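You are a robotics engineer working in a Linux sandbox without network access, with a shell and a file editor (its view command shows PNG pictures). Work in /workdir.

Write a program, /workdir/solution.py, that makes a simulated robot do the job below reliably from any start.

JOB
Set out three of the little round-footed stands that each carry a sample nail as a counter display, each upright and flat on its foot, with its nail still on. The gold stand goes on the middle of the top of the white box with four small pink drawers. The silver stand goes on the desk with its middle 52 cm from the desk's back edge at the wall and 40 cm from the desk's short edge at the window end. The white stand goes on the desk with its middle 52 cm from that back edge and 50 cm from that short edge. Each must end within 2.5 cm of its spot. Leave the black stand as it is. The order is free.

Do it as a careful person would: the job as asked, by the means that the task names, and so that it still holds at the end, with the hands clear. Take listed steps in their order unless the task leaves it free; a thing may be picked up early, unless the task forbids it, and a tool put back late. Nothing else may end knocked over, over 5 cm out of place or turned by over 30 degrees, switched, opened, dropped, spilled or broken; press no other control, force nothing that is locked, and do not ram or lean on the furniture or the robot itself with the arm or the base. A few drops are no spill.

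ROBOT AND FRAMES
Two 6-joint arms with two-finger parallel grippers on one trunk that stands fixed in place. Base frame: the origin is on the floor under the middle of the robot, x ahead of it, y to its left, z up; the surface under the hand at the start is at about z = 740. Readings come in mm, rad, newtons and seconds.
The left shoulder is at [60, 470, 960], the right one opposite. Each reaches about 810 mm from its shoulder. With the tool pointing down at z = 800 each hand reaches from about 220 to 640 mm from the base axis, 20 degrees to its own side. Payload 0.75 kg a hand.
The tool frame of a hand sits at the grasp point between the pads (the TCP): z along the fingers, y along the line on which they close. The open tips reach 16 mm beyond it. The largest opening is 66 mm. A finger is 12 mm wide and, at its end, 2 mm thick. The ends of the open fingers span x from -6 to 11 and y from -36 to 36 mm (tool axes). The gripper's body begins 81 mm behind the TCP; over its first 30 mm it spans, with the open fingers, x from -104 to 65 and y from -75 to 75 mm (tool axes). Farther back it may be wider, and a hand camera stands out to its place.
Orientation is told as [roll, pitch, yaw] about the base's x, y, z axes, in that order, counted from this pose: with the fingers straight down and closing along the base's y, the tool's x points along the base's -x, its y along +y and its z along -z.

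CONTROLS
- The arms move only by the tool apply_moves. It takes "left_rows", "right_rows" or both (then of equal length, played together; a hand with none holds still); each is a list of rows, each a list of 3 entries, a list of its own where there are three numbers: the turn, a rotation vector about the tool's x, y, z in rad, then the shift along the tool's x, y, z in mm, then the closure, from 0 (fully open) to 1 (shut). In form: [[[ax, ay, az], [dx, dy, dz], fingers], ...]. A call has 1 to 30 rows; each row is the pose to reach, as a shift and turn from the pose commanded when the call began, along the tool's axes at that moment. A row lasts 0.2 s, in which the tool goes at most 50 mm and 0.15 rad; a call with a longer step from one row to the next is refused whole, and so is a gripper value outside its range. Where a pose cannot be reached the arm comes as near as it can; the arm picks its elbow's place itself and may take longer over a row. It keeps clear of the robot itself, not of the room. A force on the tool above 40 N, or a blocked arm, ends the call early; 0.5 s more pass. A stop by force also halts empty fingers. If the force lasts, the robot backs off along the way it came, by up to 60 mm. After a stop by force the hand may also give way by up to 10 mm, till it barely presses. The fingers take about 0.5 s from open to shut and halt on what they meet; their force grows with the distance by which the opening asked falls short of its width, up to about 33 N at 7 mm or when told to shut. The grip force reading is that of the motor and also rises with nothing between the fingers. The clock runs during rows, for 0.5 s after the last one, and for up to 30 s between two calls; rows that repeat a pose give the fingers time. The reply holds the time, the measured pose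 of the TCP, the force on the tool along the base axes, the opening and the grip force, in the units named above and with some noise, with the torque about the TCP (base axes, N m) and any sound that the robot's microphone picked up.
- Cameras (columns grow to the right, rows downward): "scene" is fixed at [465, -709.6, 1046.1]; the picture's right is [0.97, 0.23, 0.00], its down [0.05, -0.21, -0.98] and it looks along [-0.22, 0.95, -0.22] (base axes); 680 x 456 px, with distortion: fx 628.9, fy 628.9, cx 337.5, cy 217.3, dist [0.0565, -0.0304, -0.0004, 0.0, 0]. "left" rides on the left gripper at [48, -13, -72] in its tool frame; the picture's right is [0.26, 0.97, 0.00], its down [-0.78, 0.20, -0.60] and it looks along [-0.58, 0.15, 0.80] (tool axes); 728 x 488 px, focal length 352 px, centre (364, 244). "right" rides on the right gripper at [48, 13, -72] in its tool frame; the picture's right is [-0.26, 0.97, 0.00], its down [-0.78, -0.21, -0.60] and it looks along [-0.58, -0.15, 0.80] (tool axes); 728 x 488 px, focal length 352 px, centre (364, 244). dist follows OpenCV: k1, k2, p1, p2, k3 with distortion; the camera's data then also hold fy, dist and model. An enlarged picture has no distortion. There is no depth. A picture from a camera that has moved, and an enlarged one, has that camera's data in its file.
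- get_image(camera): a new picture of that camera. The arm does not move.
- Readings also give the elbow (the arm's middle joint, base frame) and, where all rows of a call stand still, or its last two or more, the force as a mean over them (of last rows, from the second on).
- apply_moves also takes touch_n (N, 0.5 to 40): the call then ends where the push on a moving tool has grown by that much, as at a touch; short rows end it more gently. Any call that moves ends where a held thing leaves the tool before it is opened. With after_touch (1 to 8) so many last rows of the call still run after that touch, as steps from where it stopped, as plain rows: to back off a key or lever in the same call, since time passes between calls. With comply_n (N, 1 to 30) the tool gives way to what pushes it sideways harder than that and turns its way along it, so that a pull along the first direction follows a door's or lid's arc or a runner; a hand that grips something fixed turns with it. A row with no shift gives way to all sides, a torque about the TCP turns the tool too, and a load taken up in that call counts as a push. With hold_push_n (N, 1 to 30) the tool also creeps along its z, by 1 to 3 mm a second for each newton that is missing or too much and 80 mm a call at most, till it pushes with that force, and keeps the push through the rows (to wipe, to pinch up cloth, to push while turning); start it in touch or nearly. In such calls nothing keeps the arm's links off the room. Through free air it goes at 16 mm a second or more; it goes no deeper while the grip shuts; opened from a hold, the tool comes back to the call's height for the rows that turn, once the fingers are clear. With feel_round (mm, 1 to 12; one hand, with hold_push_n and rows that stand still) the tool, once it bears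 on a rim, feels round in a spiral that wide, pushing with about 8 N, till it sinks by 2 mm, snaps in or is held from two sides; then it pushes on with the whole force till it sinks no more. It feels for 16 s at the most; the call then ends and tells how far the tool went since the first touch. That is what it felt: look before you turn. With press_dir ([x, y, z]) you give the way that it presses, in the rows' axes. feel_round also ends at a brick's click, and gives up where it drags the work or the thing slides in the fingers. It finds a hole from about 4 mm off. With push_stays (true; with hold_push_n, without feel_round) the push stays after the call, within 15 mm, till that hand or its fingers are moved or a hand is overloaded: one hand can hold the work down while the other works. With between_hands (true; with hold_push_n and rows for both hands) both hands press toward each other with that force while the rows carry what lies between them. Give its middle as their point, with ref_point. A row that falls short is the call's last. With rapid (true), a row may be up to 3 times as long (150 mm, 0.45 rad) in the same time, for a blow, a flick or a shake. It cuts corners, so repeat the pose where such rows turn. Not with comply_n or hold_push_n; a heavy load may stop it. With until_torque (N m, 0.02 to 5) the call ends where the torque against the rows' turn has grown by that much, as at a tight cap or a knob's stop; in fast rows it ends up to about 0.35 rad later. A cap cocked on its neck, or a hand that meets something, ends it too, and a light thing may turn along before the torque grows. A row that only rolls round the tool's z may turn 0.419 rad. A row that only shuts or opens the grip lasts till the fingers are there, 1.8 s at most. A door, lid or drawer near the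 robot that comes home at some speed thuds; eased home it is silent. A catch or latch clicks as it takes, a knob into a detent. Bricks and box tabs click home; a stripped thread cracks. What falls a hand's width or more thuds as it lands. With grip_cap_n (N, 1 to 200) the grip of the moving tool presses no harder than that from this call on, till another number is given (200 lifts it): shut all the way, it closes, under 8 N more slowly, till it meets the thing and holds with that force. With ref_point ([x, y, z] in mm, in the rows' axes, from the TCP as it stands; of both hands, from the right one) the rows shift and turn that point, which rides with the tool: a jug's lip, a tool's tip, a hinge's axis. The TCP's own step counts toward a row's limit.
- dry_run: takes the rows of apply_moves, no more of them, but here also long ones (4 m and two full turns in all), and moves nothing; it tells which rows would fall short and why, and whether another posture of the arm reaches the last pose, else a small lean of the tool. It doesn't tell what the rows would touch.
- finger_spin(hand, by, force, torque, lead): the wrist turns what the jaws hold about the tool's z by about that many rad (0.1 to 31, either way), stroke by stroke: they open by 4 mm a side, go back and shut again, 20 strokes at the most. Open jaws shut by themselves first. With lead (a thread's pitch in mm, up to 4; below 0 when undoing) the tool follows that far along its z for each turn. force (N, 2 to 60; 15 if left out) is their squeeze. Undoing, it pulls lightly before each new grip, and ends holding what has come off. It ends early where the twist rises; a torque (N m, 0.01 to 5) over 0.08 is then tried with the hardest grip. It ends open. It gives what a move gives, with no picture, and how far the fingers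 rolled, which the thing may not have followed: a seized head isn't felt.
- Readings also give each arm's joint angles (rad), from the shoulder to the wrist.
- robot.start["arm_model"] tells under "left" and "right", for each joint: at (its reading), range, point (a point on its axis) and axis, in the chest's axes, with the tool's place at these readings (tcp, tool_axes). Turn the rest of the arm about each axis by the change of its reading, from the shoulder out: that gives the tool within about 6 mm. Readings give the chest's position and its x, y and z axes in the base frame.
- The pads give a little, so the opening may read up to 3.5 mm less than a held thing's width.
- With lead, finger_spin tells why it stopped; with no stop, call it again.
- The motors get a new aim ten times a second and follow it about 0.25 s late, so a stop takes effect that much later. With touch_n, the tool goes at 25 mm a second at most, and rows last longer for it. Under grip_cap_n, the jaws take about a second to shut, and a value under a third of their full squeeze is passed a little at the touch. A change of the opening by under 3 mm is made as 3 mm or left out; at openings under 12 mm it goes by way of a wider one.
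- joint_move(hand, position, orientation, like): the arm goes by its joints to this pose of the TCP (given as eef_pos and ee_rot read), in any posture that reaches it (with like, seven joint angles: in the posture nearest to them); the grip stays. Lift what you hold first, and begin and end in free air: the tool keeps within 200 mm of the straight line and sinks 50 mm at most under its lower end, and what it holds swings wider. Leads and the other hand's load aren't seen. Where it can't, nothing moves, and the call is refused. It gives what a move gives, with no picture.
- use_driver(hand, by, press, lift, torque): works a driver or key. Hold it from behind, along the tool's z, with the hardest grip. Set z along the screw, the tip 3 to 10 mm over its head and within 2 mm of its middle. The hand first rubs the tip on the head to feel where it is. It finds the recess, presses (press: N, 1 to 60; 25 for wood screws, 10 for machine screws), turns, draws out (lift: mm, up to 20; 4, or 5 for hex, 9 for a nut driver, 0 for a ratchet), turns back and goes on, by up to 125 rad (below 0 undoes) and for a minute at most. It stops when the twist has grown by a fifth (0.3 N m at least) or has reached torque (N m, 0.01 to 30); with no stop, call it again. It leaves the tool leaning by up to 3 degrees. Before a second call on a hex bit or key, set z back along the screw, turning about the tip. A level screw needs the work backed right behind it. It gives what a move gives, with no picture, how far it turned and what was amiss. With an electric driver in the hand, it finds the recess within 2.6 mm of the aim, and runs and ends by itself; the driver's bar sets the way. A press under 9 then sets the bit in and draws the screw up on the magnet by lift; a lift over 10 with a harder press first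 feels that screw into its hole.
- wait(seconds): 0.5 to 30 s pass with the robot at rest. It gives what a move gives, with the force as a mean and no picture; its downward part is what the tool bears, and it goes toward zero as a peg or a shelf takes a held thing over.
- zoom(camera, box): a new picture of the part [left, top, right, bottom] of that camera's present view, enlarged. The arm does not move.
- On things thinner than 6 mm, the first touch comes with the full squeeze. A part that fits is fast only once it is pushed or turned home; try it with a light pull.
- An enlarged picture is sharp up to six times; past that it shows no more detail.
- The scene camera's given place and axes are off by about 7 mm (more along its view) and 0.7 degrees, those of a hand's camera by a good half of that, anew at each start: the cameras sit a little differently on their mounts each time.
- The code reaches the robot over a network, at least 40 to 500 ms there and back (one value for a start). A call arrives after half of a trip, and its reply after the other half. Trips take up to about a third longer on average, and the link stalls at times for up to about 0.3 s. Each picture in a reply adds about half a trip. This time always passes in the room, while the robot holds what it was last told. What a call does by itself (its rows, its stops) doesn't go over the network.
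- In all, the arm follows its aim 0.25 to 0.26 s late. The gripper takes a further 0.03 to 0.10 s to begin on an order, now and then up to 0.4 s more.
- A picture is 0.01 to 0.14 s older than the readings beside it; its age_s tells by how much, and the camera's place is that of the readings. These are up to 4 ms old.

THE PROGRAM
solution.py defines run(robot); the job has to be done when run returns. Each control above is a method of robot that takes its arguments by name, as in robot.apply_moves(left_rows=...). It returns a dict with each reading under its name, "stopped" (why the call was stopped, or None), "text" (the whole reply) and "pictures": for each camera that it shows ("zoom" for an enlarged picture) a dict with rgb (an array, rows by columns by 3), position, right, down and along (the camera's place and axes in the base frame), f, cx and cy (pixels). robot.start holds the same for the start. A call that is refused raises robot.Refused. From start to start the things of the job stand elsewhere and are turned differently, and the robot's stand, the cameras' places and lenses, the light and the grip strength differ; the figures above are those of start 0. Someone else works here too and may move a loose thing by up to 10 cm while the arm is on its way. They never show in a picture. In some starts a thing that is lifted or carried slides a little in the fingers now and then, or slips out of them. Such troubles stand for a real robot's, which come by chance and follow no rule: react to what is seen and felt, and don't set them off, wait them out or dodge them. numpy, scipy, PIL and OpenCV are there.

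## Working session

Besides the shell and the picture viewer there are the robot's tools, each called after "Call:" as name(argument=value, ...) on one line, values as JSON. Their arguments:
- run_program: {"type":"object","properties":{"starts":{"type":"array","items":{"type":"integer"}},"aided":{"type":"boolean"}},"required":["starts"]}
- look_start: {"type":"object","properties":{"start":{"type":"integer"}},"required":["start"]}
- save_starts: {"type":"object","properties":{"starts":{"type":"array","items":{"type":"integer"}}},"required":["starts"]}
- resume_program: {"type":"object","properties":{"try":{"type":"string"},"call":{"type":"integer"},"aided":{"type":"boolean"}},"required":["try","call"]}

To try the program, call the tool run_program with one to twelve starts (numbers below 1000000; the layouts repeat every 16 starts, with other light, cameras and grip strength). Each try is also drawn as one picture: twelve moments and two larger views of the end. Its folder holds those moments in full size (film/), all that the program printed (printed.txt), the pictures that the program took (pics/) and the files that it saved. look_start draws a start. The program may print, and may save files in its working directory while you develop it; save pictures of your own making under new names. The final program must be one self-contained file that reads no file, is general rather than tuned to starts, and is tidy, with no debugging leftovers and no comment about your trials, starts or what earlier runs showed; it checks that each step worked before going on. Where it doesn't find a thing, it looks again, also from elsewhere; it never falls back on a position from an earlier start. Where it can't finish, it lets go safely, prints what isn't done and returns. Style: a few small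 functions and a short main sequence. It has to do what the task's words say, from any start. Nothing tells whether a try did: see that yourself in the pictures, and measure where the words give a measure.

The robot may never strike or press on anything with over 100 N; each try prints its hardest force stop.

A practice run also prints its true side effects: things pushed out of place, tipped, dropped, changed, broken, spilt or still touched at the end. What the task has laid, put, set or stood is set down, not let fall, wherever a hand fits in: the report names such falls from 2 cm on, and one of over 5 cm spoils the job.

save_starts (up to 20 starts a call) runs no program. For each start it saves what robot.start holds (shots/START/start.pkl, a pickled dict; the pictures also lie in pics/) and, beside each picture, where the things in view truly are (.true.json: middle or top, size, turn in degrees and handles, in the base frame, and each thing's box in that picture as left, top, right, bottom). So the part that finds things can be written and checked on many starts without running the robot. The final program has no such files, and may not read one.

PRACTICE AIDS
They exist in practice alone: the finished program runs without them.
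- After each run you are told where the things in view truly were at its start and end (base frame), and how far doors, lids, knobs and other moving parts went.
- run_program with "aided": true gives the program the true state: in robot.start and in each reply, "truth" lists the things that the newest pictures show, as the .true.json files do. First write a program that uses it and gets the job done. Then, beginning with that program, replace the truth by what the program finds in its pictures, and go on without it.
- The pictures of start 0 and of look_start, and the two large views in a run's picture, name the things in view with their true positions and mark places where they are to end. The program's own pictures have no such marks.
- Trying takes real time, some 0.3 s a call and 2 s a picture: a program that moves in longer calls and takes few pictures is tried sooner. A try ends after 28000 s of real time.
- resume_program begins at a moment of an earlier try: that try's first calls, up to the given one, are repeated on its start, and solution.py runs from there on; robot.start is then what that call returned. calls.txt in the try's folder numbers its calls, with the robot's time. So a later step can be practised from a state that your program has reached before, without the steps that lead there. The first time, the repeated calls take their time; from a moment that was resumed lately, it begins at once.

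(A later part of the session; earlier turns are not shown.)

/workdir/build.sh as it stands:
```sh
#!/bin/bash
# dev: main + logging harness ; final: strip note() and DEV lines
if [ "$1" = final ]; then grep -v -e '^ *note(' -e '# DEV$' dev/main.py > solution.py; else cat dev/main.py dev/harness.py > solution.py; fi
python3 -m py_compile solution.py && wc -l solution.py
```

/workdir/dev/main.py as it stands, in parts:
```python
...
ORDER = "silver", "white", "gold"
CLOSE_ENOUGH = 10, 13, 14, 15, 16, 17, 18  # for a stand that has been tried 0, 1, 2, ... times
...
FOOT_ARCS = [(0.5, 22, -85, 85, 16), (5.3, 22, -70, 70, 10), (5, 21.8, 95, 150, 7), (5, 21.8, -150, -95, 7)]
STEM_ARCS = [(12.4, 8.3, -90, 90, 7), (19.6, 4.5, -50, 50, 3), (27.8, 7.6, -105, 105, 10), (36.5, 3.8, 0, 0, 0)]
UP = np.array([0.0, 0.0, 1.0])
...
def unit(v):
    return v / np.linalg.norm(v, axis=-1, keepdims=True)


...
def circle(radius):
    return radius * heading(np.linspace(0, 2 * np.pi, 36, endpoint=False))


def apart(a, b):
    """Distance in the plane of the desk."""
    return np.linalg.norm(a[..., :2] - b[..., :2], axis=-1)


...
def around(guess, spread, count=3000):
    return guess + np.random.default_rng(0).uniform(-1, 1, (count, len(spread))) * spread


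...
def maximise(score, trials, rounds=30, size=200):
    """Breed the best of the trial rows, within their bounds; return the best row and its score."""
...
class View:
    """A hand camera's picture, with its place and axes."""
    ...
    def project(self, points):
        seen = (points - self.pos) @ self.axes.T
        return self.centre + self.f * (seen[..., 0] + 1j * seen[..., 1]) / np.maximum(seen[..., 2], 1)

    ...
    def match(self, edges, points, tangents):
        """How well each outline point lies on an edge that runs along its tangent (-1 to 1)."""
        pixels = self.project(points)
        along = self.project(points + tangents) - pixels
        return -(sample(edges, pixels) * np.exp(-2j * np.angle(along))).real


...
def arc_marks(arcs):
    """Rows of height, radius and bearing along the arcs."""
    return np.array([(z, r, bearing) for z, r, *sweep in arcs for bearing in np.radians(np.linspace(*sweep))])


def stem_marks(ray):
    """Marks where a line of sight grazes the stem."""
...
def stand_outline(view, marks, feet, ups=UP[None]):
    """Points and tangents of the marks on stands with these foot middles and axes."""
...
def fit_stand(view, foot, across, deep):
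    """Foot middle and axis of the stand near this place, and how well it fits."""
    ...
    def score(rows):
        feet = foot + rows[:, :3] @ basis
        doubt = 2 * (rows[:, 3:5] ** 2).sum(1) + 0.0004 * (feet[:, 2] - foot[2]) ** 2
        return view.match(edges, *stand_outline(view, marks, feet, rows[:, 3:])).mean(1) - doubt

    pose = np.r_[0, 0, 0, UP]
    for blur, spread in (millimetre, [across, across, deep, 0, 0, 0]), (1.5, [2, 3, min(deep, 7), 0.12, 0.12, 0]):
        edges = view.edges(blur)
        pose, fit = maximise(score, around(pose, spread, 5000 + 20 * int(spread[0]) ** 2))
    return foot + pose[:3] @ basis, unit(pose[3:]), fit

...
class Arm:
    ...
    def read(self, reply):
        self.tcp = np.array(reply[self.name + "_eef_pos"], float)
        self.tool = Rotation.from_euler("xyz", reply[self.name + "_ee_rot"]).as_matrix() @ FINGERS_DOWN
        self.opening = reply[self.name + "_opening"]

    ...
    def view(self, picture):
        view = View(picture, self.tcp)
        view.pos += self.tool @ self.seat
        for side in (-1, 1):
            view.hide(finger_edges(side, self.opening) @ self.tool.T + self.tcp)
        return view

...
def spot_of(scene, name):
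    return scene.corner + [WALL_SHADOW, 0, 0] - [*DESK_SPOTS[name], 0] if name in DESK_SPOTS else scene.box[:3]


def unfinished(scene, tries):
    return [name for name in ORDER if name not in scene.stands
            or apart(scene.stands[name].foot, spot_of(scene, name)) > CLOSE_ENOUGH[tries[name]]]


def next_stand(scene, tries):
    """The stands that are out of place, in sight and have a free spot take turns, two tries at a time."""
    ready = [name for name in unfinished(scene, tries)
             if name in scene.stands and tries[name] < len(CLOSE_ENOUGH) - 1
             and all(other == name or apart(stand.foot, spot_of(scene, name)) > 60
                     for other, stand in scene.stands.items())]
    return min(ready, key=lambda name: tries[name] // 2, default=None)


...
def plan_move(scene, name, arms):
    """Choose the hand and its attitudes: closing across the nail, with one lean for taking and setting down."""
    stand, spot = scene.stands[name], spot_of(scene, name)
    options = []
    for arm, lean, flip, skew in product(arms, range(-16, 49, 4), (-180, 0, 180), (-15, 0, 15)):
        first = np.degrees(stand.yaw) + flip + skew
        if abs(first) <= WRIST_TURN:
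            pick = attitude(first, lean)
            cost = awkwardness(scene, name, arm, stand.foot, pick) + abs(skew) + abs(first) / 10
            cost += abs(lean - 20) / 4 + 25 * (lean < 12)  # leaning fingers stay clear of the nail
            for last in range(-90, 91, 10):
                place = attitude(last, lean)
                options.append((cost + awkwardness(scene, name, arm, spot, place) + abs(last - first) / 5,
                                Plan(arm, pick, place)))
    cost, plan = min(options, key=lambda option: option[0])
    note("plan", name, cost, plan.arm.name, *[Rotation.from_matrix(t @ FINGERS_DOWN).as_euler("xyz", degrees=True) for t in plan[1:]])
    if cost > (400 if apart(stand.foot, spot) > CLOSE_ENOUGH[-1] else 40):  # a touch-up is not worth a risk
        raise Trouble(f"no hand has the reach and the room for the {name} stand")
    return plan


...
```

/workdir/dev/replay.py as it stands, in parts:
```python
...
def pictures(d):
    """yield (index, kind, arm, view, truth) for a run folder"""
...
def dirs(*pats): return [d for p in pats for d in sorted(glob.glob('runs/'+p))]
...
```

```bash
cd /workdir; cat dev/replay.py; sed -n 36,46p runs/017_start215/log.txt | cut -c1-150; grep -B1 '^servo' runs/017_start202/log.txt | grep pic | head -4 | cut -c1-30;  grep -B1 '^servo' runs/017_start215/log.txt | grep pic | head -5 | cut -c1-30
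```

```text
import sys,pickle,glob,types,os,numpy as np,cv2
sys.path.insert(0,'dev')
import main as M
from data import sheet,dots
np.set_printoptions(suppress=True,linewidth=200,precision=2)
M.note=lambda *a:None
def pictures(d):
    """yield (index, kind, arm, view, truth) for a run folder"""
    st,L=pickle.load(open(d+'/log.pkl','rb')); rb=types.SimpleNamespace(start=st)
    A={h:M.Arm(rb,h) for h in('left','right')}; T={}
    for n,k,r in L[::-1]:
        for t in r.get('truth') or []: T[t['name']]=t
    for t in st.get('truth') or []: T[t['name']]=t

    for i,(n,k,r) in enumerate([('start',{},st)]+L):
        for t in r.get('truth') or []: T[t['name']]=t
        if n=='apply_moves':
            for h in A:
                if h+'_rows' in k: A[h].read(r)
        elif n in('get_image','zoom') and k['camera'] in A:
            a=A[k['camera']]; (n=='get_image' and a.seat_fit<0.5 and a.calibrate(r['pictures'][a.name])); yield i,n,a,a.view(r['pictures']['zoom' if n=='zoom' else a.name]),dict(T)
def surveys(d):
    """corrected survey views (cached)"""
    c=d+'/surv.pkl'; cache=pickle.load(open('/tmp/'+c.replace('/','_'),'rb')) if os.path.exists('/tmp/'+c.replace('/','_')) else {}
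    first=None
    for i,n,a,v,T in pictures(d):
        if n=='zoom' or a.tcp[2]<1060 or a.name!='left': continue
        if i in cache: v.turn(cache[i])
        else:
            lean=np.degrees(np.arcsin(a.tool[0,2]))
            if lean<1 and (first is None or np.linalg.norm(first.tcp-v.tcp)>30):
                corner=M.find_corner(v); first=v if corner is not None else None
                if first is None: continue
            elif first is None: continue
            else: v.turn(first.turned); M.align(v,corner)
            cache[i]=v.turned
        yield i,v,T
    pickle.dump(cache,open('/tmp/'+c.replace('/','_'),'wb'))
def dirs(*pats): return [d for p in pats for d in sorted(glob.glob('runs/'+p))]
def true_box(T):
    B=T['nail art organiser']; y=np.radians(B['yaw']); return np.r_[np.array(B['centre'][:2])+2*np.array([-np.sin(y),np.cos(y)]),831,y]
def true_corner(T): return np.array(T['black practice stand']['centre'])+[640,730,-21]
      mv 14 l 17.2 [ 19.3 291.3 102.4] -> [ 251.4  401.2 1040.5] [-1.6, -0.2, -0.1] F [ 8.4 -4.6  5.0] 66.0 0.00 
      mv 15 r 20.4 [-53.2 326.1  86.7] -> [304.0 -78.4 955.0] [-0.8, -48.0, 5.7] F [ -1.7 -15.4   0.3] 48.0 0.10 
      mv 16 r 22.1 [94.6  6.5 88.5] -> [307.5 -66.1 831.8] [0.6, -48.4, 4.8] F [-0.7  4.3  5.5] 48.0 0.20 
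      mv 17 r 23.1 [ 6.1 -6.7  2.6] -> [306.0 -72.8 826.0] [0.5, -48.3, 4.8] F [-1.1  4.0  5.8] 48.0 0.00 
    pic 18 get_image gold p [390.0, 40.0, 761.0] t0 y-90.0 nail a [479.0, 198.0, 785.0] t0 y-129.0 silver [390.0, -60.0, 761.0] t0 y-90.0 white  [410.
servo 100.0 [414.1 -69.8 738.2] [0.92 0.63] 0.21 silver -0.31 miss [-30.9  -6.7 116.3]
      mv 19 r 24.8 [0.00 0.00 0.00] -> [305.9 -73.3 825.4] [0.4, -48.3, 4.9] F [-0.6  3.4  5.8] 48.0 0.00 
      mv 20 r 25.7 [0.00 0.00 0.00] -> [305.9 -73.5 825.2] [0.3, -48.3, 4.9] F [-1.3  2.9  4.9] 48.0 0.10 
      mv 21 r 28.1 [-44.8   0.2 -39.9] -> [304.4 -79.4 863.9] [-3.0, -47.2, 7.3] F [ -0.2  -1.8 -10.4] 48.0 0.10 
    pic 22 get_image gold p [390.0, 40.0, 761.0] t0 y-90.0 nail a [479.0, 198.0, 785.0] t0 y-129.0 silver [390.0, -60.0, 761.0] t0 y-90.0 white  [410.
TROUBLE the silver stand is not where it was
    pic 24 get_image gold p [3
    pic 27 get_image gold p [3
    pic 29 get_image gold p [3
    pic 31 get_image gold p [3
    pic 18 get_image gold p [3
    pic 37 get_image gold p [3
    pic 40 get_image gold p [3
    pic 42 get_image gold p [3
    pic 44 get_image gold p [3
```

```bash
cd /workdir && grep -n -A12 'def sheet\|def dots' dev/data.py | head -40; cat > dev/t25.py <<'E'
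"""servo pictures with the fitted outline; args: run first count"""
from replay import *
import re
from main import *
def nums(s): return np.array([float(x) for x in re.findall(r'-?\d+\.?\d*',s)])
def servos(d):
    L=open(d+'/log.txt').read().split('\n'); S={}
    for l in L:
        if l.startswith('    pic'): i=int(l.split()[1])
        if l.startswith('plan'): name=l.split()[1]
        if l.startswith('servo'): S[i]=(name,nums(l))
    return S
if __name__=='__main__':
    T=[]
    for d,a,n in zip(*[iter(sys.argv[1:])]*3):
        d=dirs(d)[0]; S=servos(d); want=sorted(S)[int(a):int(a)+int(n)]
        for i,kind,arm,v,_ in pictures(d):
            if i in want:
                x=S[i][1]; foot=x[1:4]; up=np.r_[np.radians(x[4:6]),1]
                marks=np.vstack([arc_marks(FOOT_ARCS+STEM_ARCS),stem_marks(unit(v.pos-foot))])
                p=v.project(stand_outline(v,marks,foot[None],up[None])[0][0]); c=v.project(foot+22*UP); h=int(45*v.f/np.linalg.norm(v.pos-foot)); k=400/(2*h)
                im=cv2.warpAffine(np.uint8(v.rgb),np.array([[k,0,200-k*c.real],[0,k,200-k*c.imag]]),(400,400),flags=cv2.INTER_CUBIC)
                for q in (p-c)*k+200+200j: cv2.circle(im,(int(q.real),int(q.imag)),2,(255,0,0),-1)
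                T.append(im)
            if i>want[-1]: break
    T+=[T[0]*0]*(-len(T)%4)
    cv2.imwrite('/tmp/a.png',np.vstack([np.hstack(T[k:k+4]) for k in range(0,len(T),4)])[...,::-1])
E
python3 dev/t25.py 017_start215 0 4 017_start202 0 4
```

```text
5:def sheet(ims,cols,scale=1,out='/tmp/a.png'):
6-    ims=[cv2.resize(i,None,fx=scale,fy=scale,interpolation=cv2.INTER_AREA if scale<1 else cv2.INTER_CUBIC) for i in ims]
7-    h=max(i.shape[0] for i in ims);w=max(i.shape[1] for i in ims)
8-    W=np.zeros((h*((len(ims)+cols-1)//cols),w*cols,3),np.uint8)
9-    for k,i in enumerate(ims):
10-        if i.ndim==2: i=np.dstack([i]*3)
11-        W[h*(k//cols):h*(k//cols)+i.shape[0],w*(k%cols):w*(k%cols)+i.shape[1]]=i
12-    cv2.imwrite(out,W[...,::-1])
13-from scipy.spatial.transform import Rotation as Rot
14-def toolpose(e):
15-    h=e['hand']; r=e['read']; return np.array(r[h+'_eef_pos'],float),Rot.from_euler('xyz',r[h+'_ee_rot']).as_matrix()@np.diag([-1.,1,-1]),r[h+'_opening']
16-def mkview(V,e,seat):
17-    v=V.View(e['pic']); p,R,o=toolpose(e); v.pos+=R@seat; v.tcp=p
--
20:def dots(im,px,col=(255,0,0),r=1):
21-    for z in np.ravel(px):
22-        if abs(z)<3000: cv2.circle(im,(int(round(z.real)),int(round(z.imag))),r,col,-1)
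```

View /tmp/a.png

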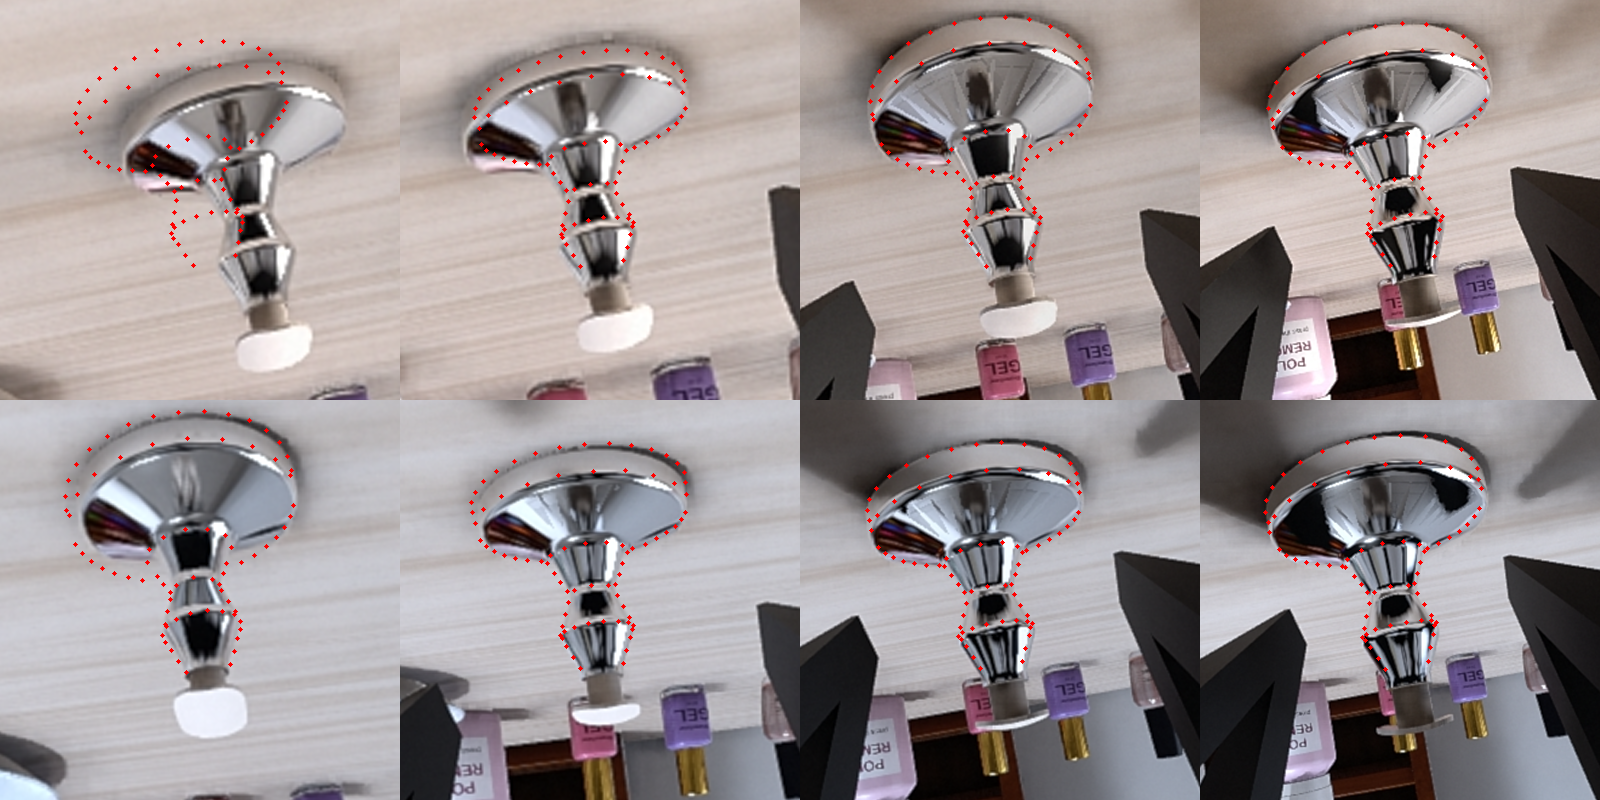

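```bash
cd /workdir && cat > dev/t26.py <<'E'
"""collect servo pictures with their guesses"""
from t25 import *
from multiprocessing import Pool
def one(d):
    S={}; 
    for l in open(d+'/log.txt'):
        if l.startswith('    pic'): i=int(l.split()[1])
        if l.startswith('SCENE'): F={n:nums(f) for n,f in re.findall(r'(gold|silver|white) \[(.*?)\]',l)}
        if l.startswith('plan'): name=l.split()[1]; guess=F[name]; lean=-nums(l)[2]
        if l.startswith('servo'): x=nums(l); S[i]=(name,lean,guess,x); guess=x[1:4]
    st,L=pickle.load(open(d+'/log.pkl','rb')); O=[]
    for i,kind,arm,v,_ in pictures(d):
        if i in S: O.append((d[5:],i,*S[i],{**L[i-1][2]['pictures'][arm.name],'position':v.pos},arm.tcp,np.uint8(v.free)))
    return O
if __name__=='__main__':
    O=sum(Pool(2).map(one,dirs('012*','013*','016*','017*')),[]); pickle.dump(O,open('/tmp/servo.pkl','wb')); print(len(O))
    for name in ORDER:
        for lo,hi in (0,24),(25,36),(37,44),(45,60):
            f=[o[5][6] for o in O if o[2]==name and lo<=o[3]<=hi]
            if f: print(name,lo,hi,len(f),np.percentile(f,[0,10,50]))
E
nproc; OMP_NUM_THREADS=1 timeout 570 python3 dev/t26.py
```

```text
2
331
silver 0 24 31 [0.42 0.44 0.51]
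silver 25 36 38 [0.32 0.36 0.41]
silver 37 44 47 [0.27 0.32 0.36]
silver 45 60 13 [0.21 0.29 0.36]
white 0 24 87 [0.35 0.44 0.56]
white 25 36 14 [0.34 0.35 0.49]
white 37 44 4 [0.32 0.34 0.41]
gold 0 24 97 [0.54 0.58 0.65]
```

```bash
cd /workdir && cat > dev/t27.py <<'E'
"""variants of fit_stand on first-stage servo pictures with low views"""
from t25 import *
from multiprocessing import Pool
O=pickle.load(open('/tmp/servo.pkl','rb'))
def stem(ray,ts):
    marks=[]
    for (z0,r0,*_),(z1,r1,*_) in zip(STEM_ARCS,STEM_ARCS[1:]):
        g=(r1-r0)/(z1-z0)*ray[2]/np.hypot(*ray[:2])
        if abs(g)<0.45: marks+=[(z0+t*(z1-z0),r0+t*(r1-r0),s*np.arccos(g)) for t in ts for s in(-1,1)]
    return np.reshape(marks,(-1,3))
def fit(view,foot,across,deep,ts,k):
    ray=unit(view.pos-foot); side=unit(np.cross(UP,ray)); basis=np.array([side,np.cross(side,UP),ray])
    marks=np.vstack([arc_marks(FOOT_ARCS+STEM_ARCS),stem(ray,ts)]); mm=view.f/np.linalg.norm(view.pos-foot)
    def score(rows):
        feet=foot+rows[:,:3]@basis
        return view.match(edges,*stand_outline(view,marks,feet,rows[:,3:])).mean(1)-2*(rows[:,3:5]**2).sum(1)-0.0004*(feet[:,2]-foot[2])**2
    pose=np.r_[0,0,0,UP]
    for blur,spread in (k*mm,[across,across,deep,0,0,0]),(1.5,[2,3,min(deep,7),.12,.12,0]):
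        edges=view.edges(blur); pose,f=maximise(score,around(pose,spread,5000+20*int(spread[0])**2))
    return foot+pose[:3]@basis,f,basis
V=[((.2,.5,.8),1),((.1,.3,.5,.7,.9),1),((.2,.5,.8),.65),((.1,.3,.5,.7,.9),.65)]
def one(j):
    d,i,name,lean,guess,x,pic,tcp,free=O[j]; v=View(pic,tcp); v.free=np.float32(free); ref=O[j+1][5][1:4]; o=''
    for ts,k in V:
        for seed in 0,1:
            f,q,B=fit(v,guess+seed*np.array([5.,-7,0]),36,16.3,ts,k); e=B@(f-ref); o+=' %3d%3d %.2f'%(e[0],e[1],q)
        o+=' |'
    return '%s %s l%d'%(d[-3:],name[0],lean)+o
if __name__=='__main__':
    print(*Pool(2).map(one,[j for j,o in enumerate(O) if o[5][0]==100 and o[3]>=32]),sep='\n')
E
OMP_NUM_THREADS=1 timeout 570 python3 dev/t27.py
```

```text
202 s l40  -1  8 0.32  -1  8 0.32 |  -1  7 0.30  -1  7 0.30 |  -1  8 0.32  -1  8 0.32 |  -1  7 0.30  -1  8 0.30 |
202 s l40  -1 -1 0.31  -1 -1 0.31 |   2-11 0.26   1-11 0.26 |  -1 -2 0.31  -1 -1 0.31 |   2-11 0.26   1-11 0.26 |
207 s l36   2 12 0.33   2 11 0.33 |   2 10 0.31   2 10 0.31 |   2 12 0.33   2 11 0.33 |   2 10 0.31   2 10 0.31 |
209 s l32  -3 -2 0.40  -3 -2 0.40 |  -3 -2 0.40  -3 -2 0.40 |  -3 -2 0.40  -3 -2 0.40 |  -3 -2 0.40  -3 -2 0.40 |
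214 s l32   0 -3 0.40   0 -4 0.40 |   0 -4 0.38   0 -4 0.38 |   0 -3 0.40   0 -3 0.40 |   0 -4 0.38   0 -4 0.38 |
218 s l40  -2  8 0.31  -1  8 0.31 |  -2  8 0.29  -1  8 0.29 |  -2  8 0.31  -1  8 0.31 |  -2  8 0.29  -1  8 0.29 |
222 s l32   0 -1 0.32   0 -2 0.32 |   0 -2 0.31   0 -2 0.32 |  -1-10 0.36   0 -1 0.32 |  -1 -9 0.34  -2-10 0.34 |
234 s l40  -2  6 0.26  -1 11 0.26 |  -2  6 0.26  -1-10 0.17 |  -1 11 0.26 -14-48 0.18 |  -2  6 0.25  -1-11 0.17 |
234 w l32  -2  8 0.33  -1  8 0.33 |  -3  2 0.33  -3  3 0.33 |  -3  1 0.37  -3  2 0.36 |  -3  2 0.36  -3  2 0.36 |
250 s l40  -2  3 0.35  -1  7 0.34 |  -2  4 0.33  -1  7 0.30 |  -2  3 0.35  -1  8 0.33 |  -2  3 0.33  -1  8 0.30 |
266 s l40  -1  5 0.34  -1  5 0.34 |  -2  3 0.31  -1  4 0.31 |  -1  5 0.34  -1  5 0.34 |  -2  3 0.31  -1  4 0.31 |
266 s l40   3 -4 0.37   2 -4 0.37 |   6 -7 0.23   6 -7 0.23 |   3 -4 0.37   2 -4 0.37 |   6 -7 0.23   6 -7 0.23 |
212 s l32   0 -5 0.37   0 -5 0.37 |   0 -5 0.37   0  2 0.31 |   0 -5 0.37   0 -5 0.37 |   0 -5 0.37   0 -5 0.37 |
212 w l40   1  0 0.53   1  0 0.53 |   1  1 0.49   1  1 0.49 |   1  0 0.53   1  0 0.53 |   1  1 0.49   1  1 0.49 |
215 s l40   1 -4 0.31   1 -5 0.31 |   1 -5 0.29   1 -5 0.29 |   1 -5 0.32   1 -5 0.32 |   1 -5 0.30   1 -5 0.30 |
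215 s l40   0 12 0.37   0  9 0.37 |   0 11 0.36   1 12 0.36 |   0 12 0.38   1 12 0.38 |   0 12 0.36  -1  9 0.36 |
215 s l40   0  9 0.36   0  9 0.36 |   0  9 0.34   0  9 0.34 |   0  9 0.36   0  9 0.36 |   0  9 0.34   0  9 0.34 |
215 s l40  -1  9 0.36  -1  9 0.36 |  -1 10 0.35   1 12 0.35 |  -1 10 0.36  -1 10 0.36 |  -1  9 0.35  -1 10 0.35 |
202 s l48  -1  4 0.29  36-58 0.18 |  -1  4 0.29  36-48 0.17 |  -1  3 0.29 -27-57 0.18 |  -1  3 0.29   0-10 0.16 |
212 s l32   0  2 0.32   0 -4 0.36 |   0  2 0.31   0 -5 0.35 |   0 -4 0.36   0 -4 0.36 |   0 -5 0.35   0 -5 0.35 |
212 w l36   0  2 0.53   0  2 0.53 |   0  2 0.51   0  2 0.51 |   0  2 0.53   0  2 0.53 |   0  2 0.51   0  2 0.51 |
215 s l48  10  2 0.21  10  2 0.20 |  10  2 0.18  10  1 0.18 |   0  0 0.30   0  0 0.30 |   0  0 0.29   0  0 0.29 |
215 s l48  -1-13 0.30  -1-13 0.30 |   0-12 0.29  -1-13 0.29 |   0-11 0.30  -1-11 0.30 |   0-11 0.29   0-11 0.29 |
215 s l48 -12  7 0.38 -12  8 0.38 | -12  6 0.36 -12  7 0.36 | -12  7 0.38 -12  8 0.38 | -12  6 0.36 -12  7 0.36 |
```

```bash
cd /workdir && cat > dev/t27.py <<'E'
"""variants of fit_stand on servo pictures with low views"""
from t25 import *
from multiprocessing import Pool
O=pickle.load(open('/tmp/servo.pkl','rb'))
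def fit(view,foot,across,deep,k,prior,tilt,reps):
    ray=unit(view.pos-foot); side=unit(np.cross(UP,ray)); basis=np.array([side,np.cross(side,UP),ray])
    marks=np.vstack([arc_marks(FOOT_ARCS+STEM_ARCS),stem_marks(ray)]); mm=view.f/np.linalg.norm(view.pos-foot)
    def score(rows):
        feet=foot+rows[:,:3]@basis
        return view.match(edges,*stand_outline(view,marks,feet,rows[:,3:])).mean(1)-2*(rows[:,3:5]**2).sum(1)-prior*(feet[:,2]-foot[2])**2
    pose=np.r_[0,0,0,UP]
    for blur,spread in [(k*mm,[across,across,deep,tilt,tilt,0])]+[(1.5,[2,3,min(deep,7),.12,.12,0])]*reps:
        edges=view.edges(blur); pose,f=maximise(score,around(pose,spread,5000+20*int(spread[0])**2))
    p=foot+pose[:3]@basis
    return p,f+prior*(p[2]-foot[2])**2
V=[(1,4e-4,0,1),(1,4e-4,0,2),(1,1.5e-4,0,1),(1,1.5e-4,.08,1),(.7,1.5e-4,0,1),(.7,1.5e-4,.08,1),(.7,1.5e-4,.08,2)]
def one(j):
    d,i,name,lean,guess,x,pic,tcp,free=O[j]; v=View(pic,tcp); v.free=np.float32(free)
    R=[[fit(v,guess+o,36,16.3,*p) for o in([0,0,0],[5,-7,0],[-6,4,0])] for p in V]
    best=max(sum(R,[]),key=lambda r:r[1]); mm=v.f/np.linalg.norm(v.pos-guess)
    return [[(abs(v.project(p+20*UP)-v.project(best[0]+20*UP))/mm,np.linalg.norm(p-best[0]),f) for p,f in r] for r in R]
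if __name__=='__main__':
    A=np.array(Pool(2).map(one,[j for j,o in enumerate(O) if o[5][0]==100 and o[3]>=32]))
    for k,p in enumerate(V): a=A[:,k].reshape(-1,3); print(p,'gross',(a[:,0]>3).sum(),'of',len(a),'3d',np.percentile(a[:,1],[50,90]),'fit',a[:,2].mean().round(3),a[:,2].min().round(2))
E
OMP_NUM_THREADS=1 timeout 575 python3 dev/t27.py
```

```text
(1, 0.0004, 0, 1) gross 5 of 72 3d [ 3.01 16.54] fit 0.356 0.18
(1, 0.0004, 0, 2) gross 4 of 72 3d [ 1.01 15.02] fit 0.362 0.19
(1, 0.00015, 0, 1) gross 3 of 72 3d [ 1.17 14.16] fit 0.361 0.18
(1, 0.00015, 0.08, 1) gross 1 of 72 3d [ 0.14 13.84] fit 0.373 0.18
(0.7, 0.00015, 0, 1) gross 3 of 72 3d [ 1.82 16.93] fit 0.363 0.19
(0.7, 0.00015, 0.08, 1) gross 3 of 72 3d [ 0.17 19.54] fit 0.372 0.18
(0.7, 0.00015, 0.08, 2) gross 2 of 72 3d [ 0.12 19.62] fit 0.373 0.19
```

```bash
cd /workdir && python3 - <<'E'
p='/workdir/dev/main.py'; s=open(p).read()
def rep(a,b):
    global s
    assert s.count(a)==1,(a,s.count(a)); s=s.replace(a,b)
rep('''        doubt = 2 * (rows[:, 3:5] ** 2).sum(1) + 0.0004 * (feet[:, 2] - foot[2]) ** 2
        return view.match(edges, *stand_outline(view, marks, feet, rows[:, 3:])).mean(1) - doubt

    pose = np.r_[0, 0, 0, UP]
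    for blur, spread in (millimetre, [across, across, deep, 0, 0, 0]), (1.5, [2, 3, min(deep, 7), 0.12, 0.12, 0]):
        edges = view.edges(blur)
        pose, fit = maximise(score, around(pose, spread, 5000 + 20 * int(spread[0]) ** 2))
''','''        unlikely = 2 * (rows[:, 3:5] ** 2).sum(1) + 0.00015 * (feet[:, 2] - foot[2]) ** 2
        return view.match(edges, *stand_outline(view, marks, feet, rows[:, 3:])).mean(1) - unlikely

    pose = np.r_[0, 0, 0, UP]
    for blur, shift, tilt in (millimetre, [across, across, deep], deep / 200), (1.5, [2, 3, min(deep, 7)], 0.12):
        edges = view.edges(blur)
        pose, fit = maximise(score, around(pose, [*shift, tilt, tilt, 0], 5000 + 20 * shift[0] ** 2))
''')
rep('''    """The stands that are out of place, in sight and have a free spot take turns, two tries at a time."""''',
    '''    """Of the stands that are out of place, in sight and have a free spot: one nearly there, else the least tried."""''')
rep("    return min(ready, key=lambda name: tries[name] // 2, default=None)",
    "    return min(ready, key=lambda name: (distance_to_go(scene, name) > 40, tries[name]), default=None)")
rep('''def unfinished(scene, tries):
    return [name for name in ORDER if name not in scene.stands
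            or apart(scene.stands[name].foot, spot_of(scene, name)) > CLOSE_ENOUGH[tries[name]]]
''','''def distance_to_go(scene, name):
    return apart(scene.stands[name].foot, spot_of(scene, name)) if name in scene.stands else np.inf


def unfinished(scene, tries):
    return [name for name in ORDER if distance_to_go(scene, name) > CLOSE_ENOUGH[tries[name]]]
''')
rep("400 if apart(stand.foot, spot) > CLOSE_ENOUGH[-1]","400 if distance_to_go(scene, name) > CLOSE_ENOUGH[-1]")
open(p,'w').write(s)
E
cat > dev/t28.py <<'E'
"""present fit_stand against the logged results on all servo pictures"""
from t25 import *
from multiprocessing import Pool
O=pickle.load(open('/tmp/servo.pkl','rb'))
def one(j):
    d,i,name,lean,guess,x,pic,tcp,free=O[j]; v=View(pic,tcp); v.free=np.float32(free)
    f,u,q=fit_stand(v,guess,{100:36,45:12,12:7,0:6}[int(x[0])],8+x[0]/12)
    return np.linalg.norm(f-x[1:4]),q-x[6],q
if __name__=='__main__':
    A=np.array(Pool(2).map(one,range(len(O)))); print(np.percentile(A,[0,5,50,95,100],axis=0).T)
    for o,a in zip(O,A):
        if a[0]>3 or a[1]<-0.02: print(o[0],o[2],o[3],o[5][0],a)
E
OMP_NUM_THREADS=1 timeout 575 python3 dev/t28.py
```

```text
[[ 0.02  0.05  0.4   3.66 23.01]
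 [-0.04 -0.    0.    0.11  0.21]
 [ 0.28  0.34  0.54  0.68  0.72]]
012_start202 silver 40.0 45.0 [3.41 0.02 0.36]
012_start202 white 24.0 45.0 [11.44  0.16  0.56]
012_start202 white 24.0 12.0 [4.06 0.03 0.42]
012_start202 silver 40.0 12.0 [5.36 0.13 0.45]
012_start202 silver 40.0 0.0 [3.95 0.14 0.48]
012_start206 silver 28.0 100.0 [5.26 0.07 0.44]
012_start208 silver 28.0 12.0 [3.27 0.04 0.45]
013_start214 silver 32.0 100.0 [12.67 -0.03  0.37]
013_start218 white 24.0 12.0 [3.65 0.12 0.53]
013_start218 white 24.0 0.0 [3.28 0.11 0.53]
013_start222 silver 32.0 100.0 [6.04 0.02 0.34]
013_start234 silver 40.0 100.0 [9.49 0.03 0.3 ]
013_start234 silver 40.0 45.0 [3.62 0.   0.36]
013_start234 white 32.0 100.0 [3.67 0.12 0.46]
013_start266 silver 40.0 45.0 [3.55 0.02 0.36]
016_start215 silver 40.0 100.0 [ 6.99 -0.04  0.28]
016_start215 silver 40.0 100.0 [4.37 0.   0.38]
017_start202 white 24.0 45.0 [5.01 0.13 0.55]
017_start202 white 24.0 12.0 [7.16 0.15 0.5 ]
017_start202 white 24.0 0.0 [ 4.43 -0.02  0.39]
017_start212 silver 32.0 100.0 [7.75 0.04 0.37]
017_start215 silver 48.0 100.0 [23.01  0.12  0.33]
017_start215 silver 48.0 100.0 [21.22  0.04  0.34]
```

```bash
cd /workdir && ./build.sh && cp dev/main.py dev/main_018.py
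```

```text
906 solution.py
```

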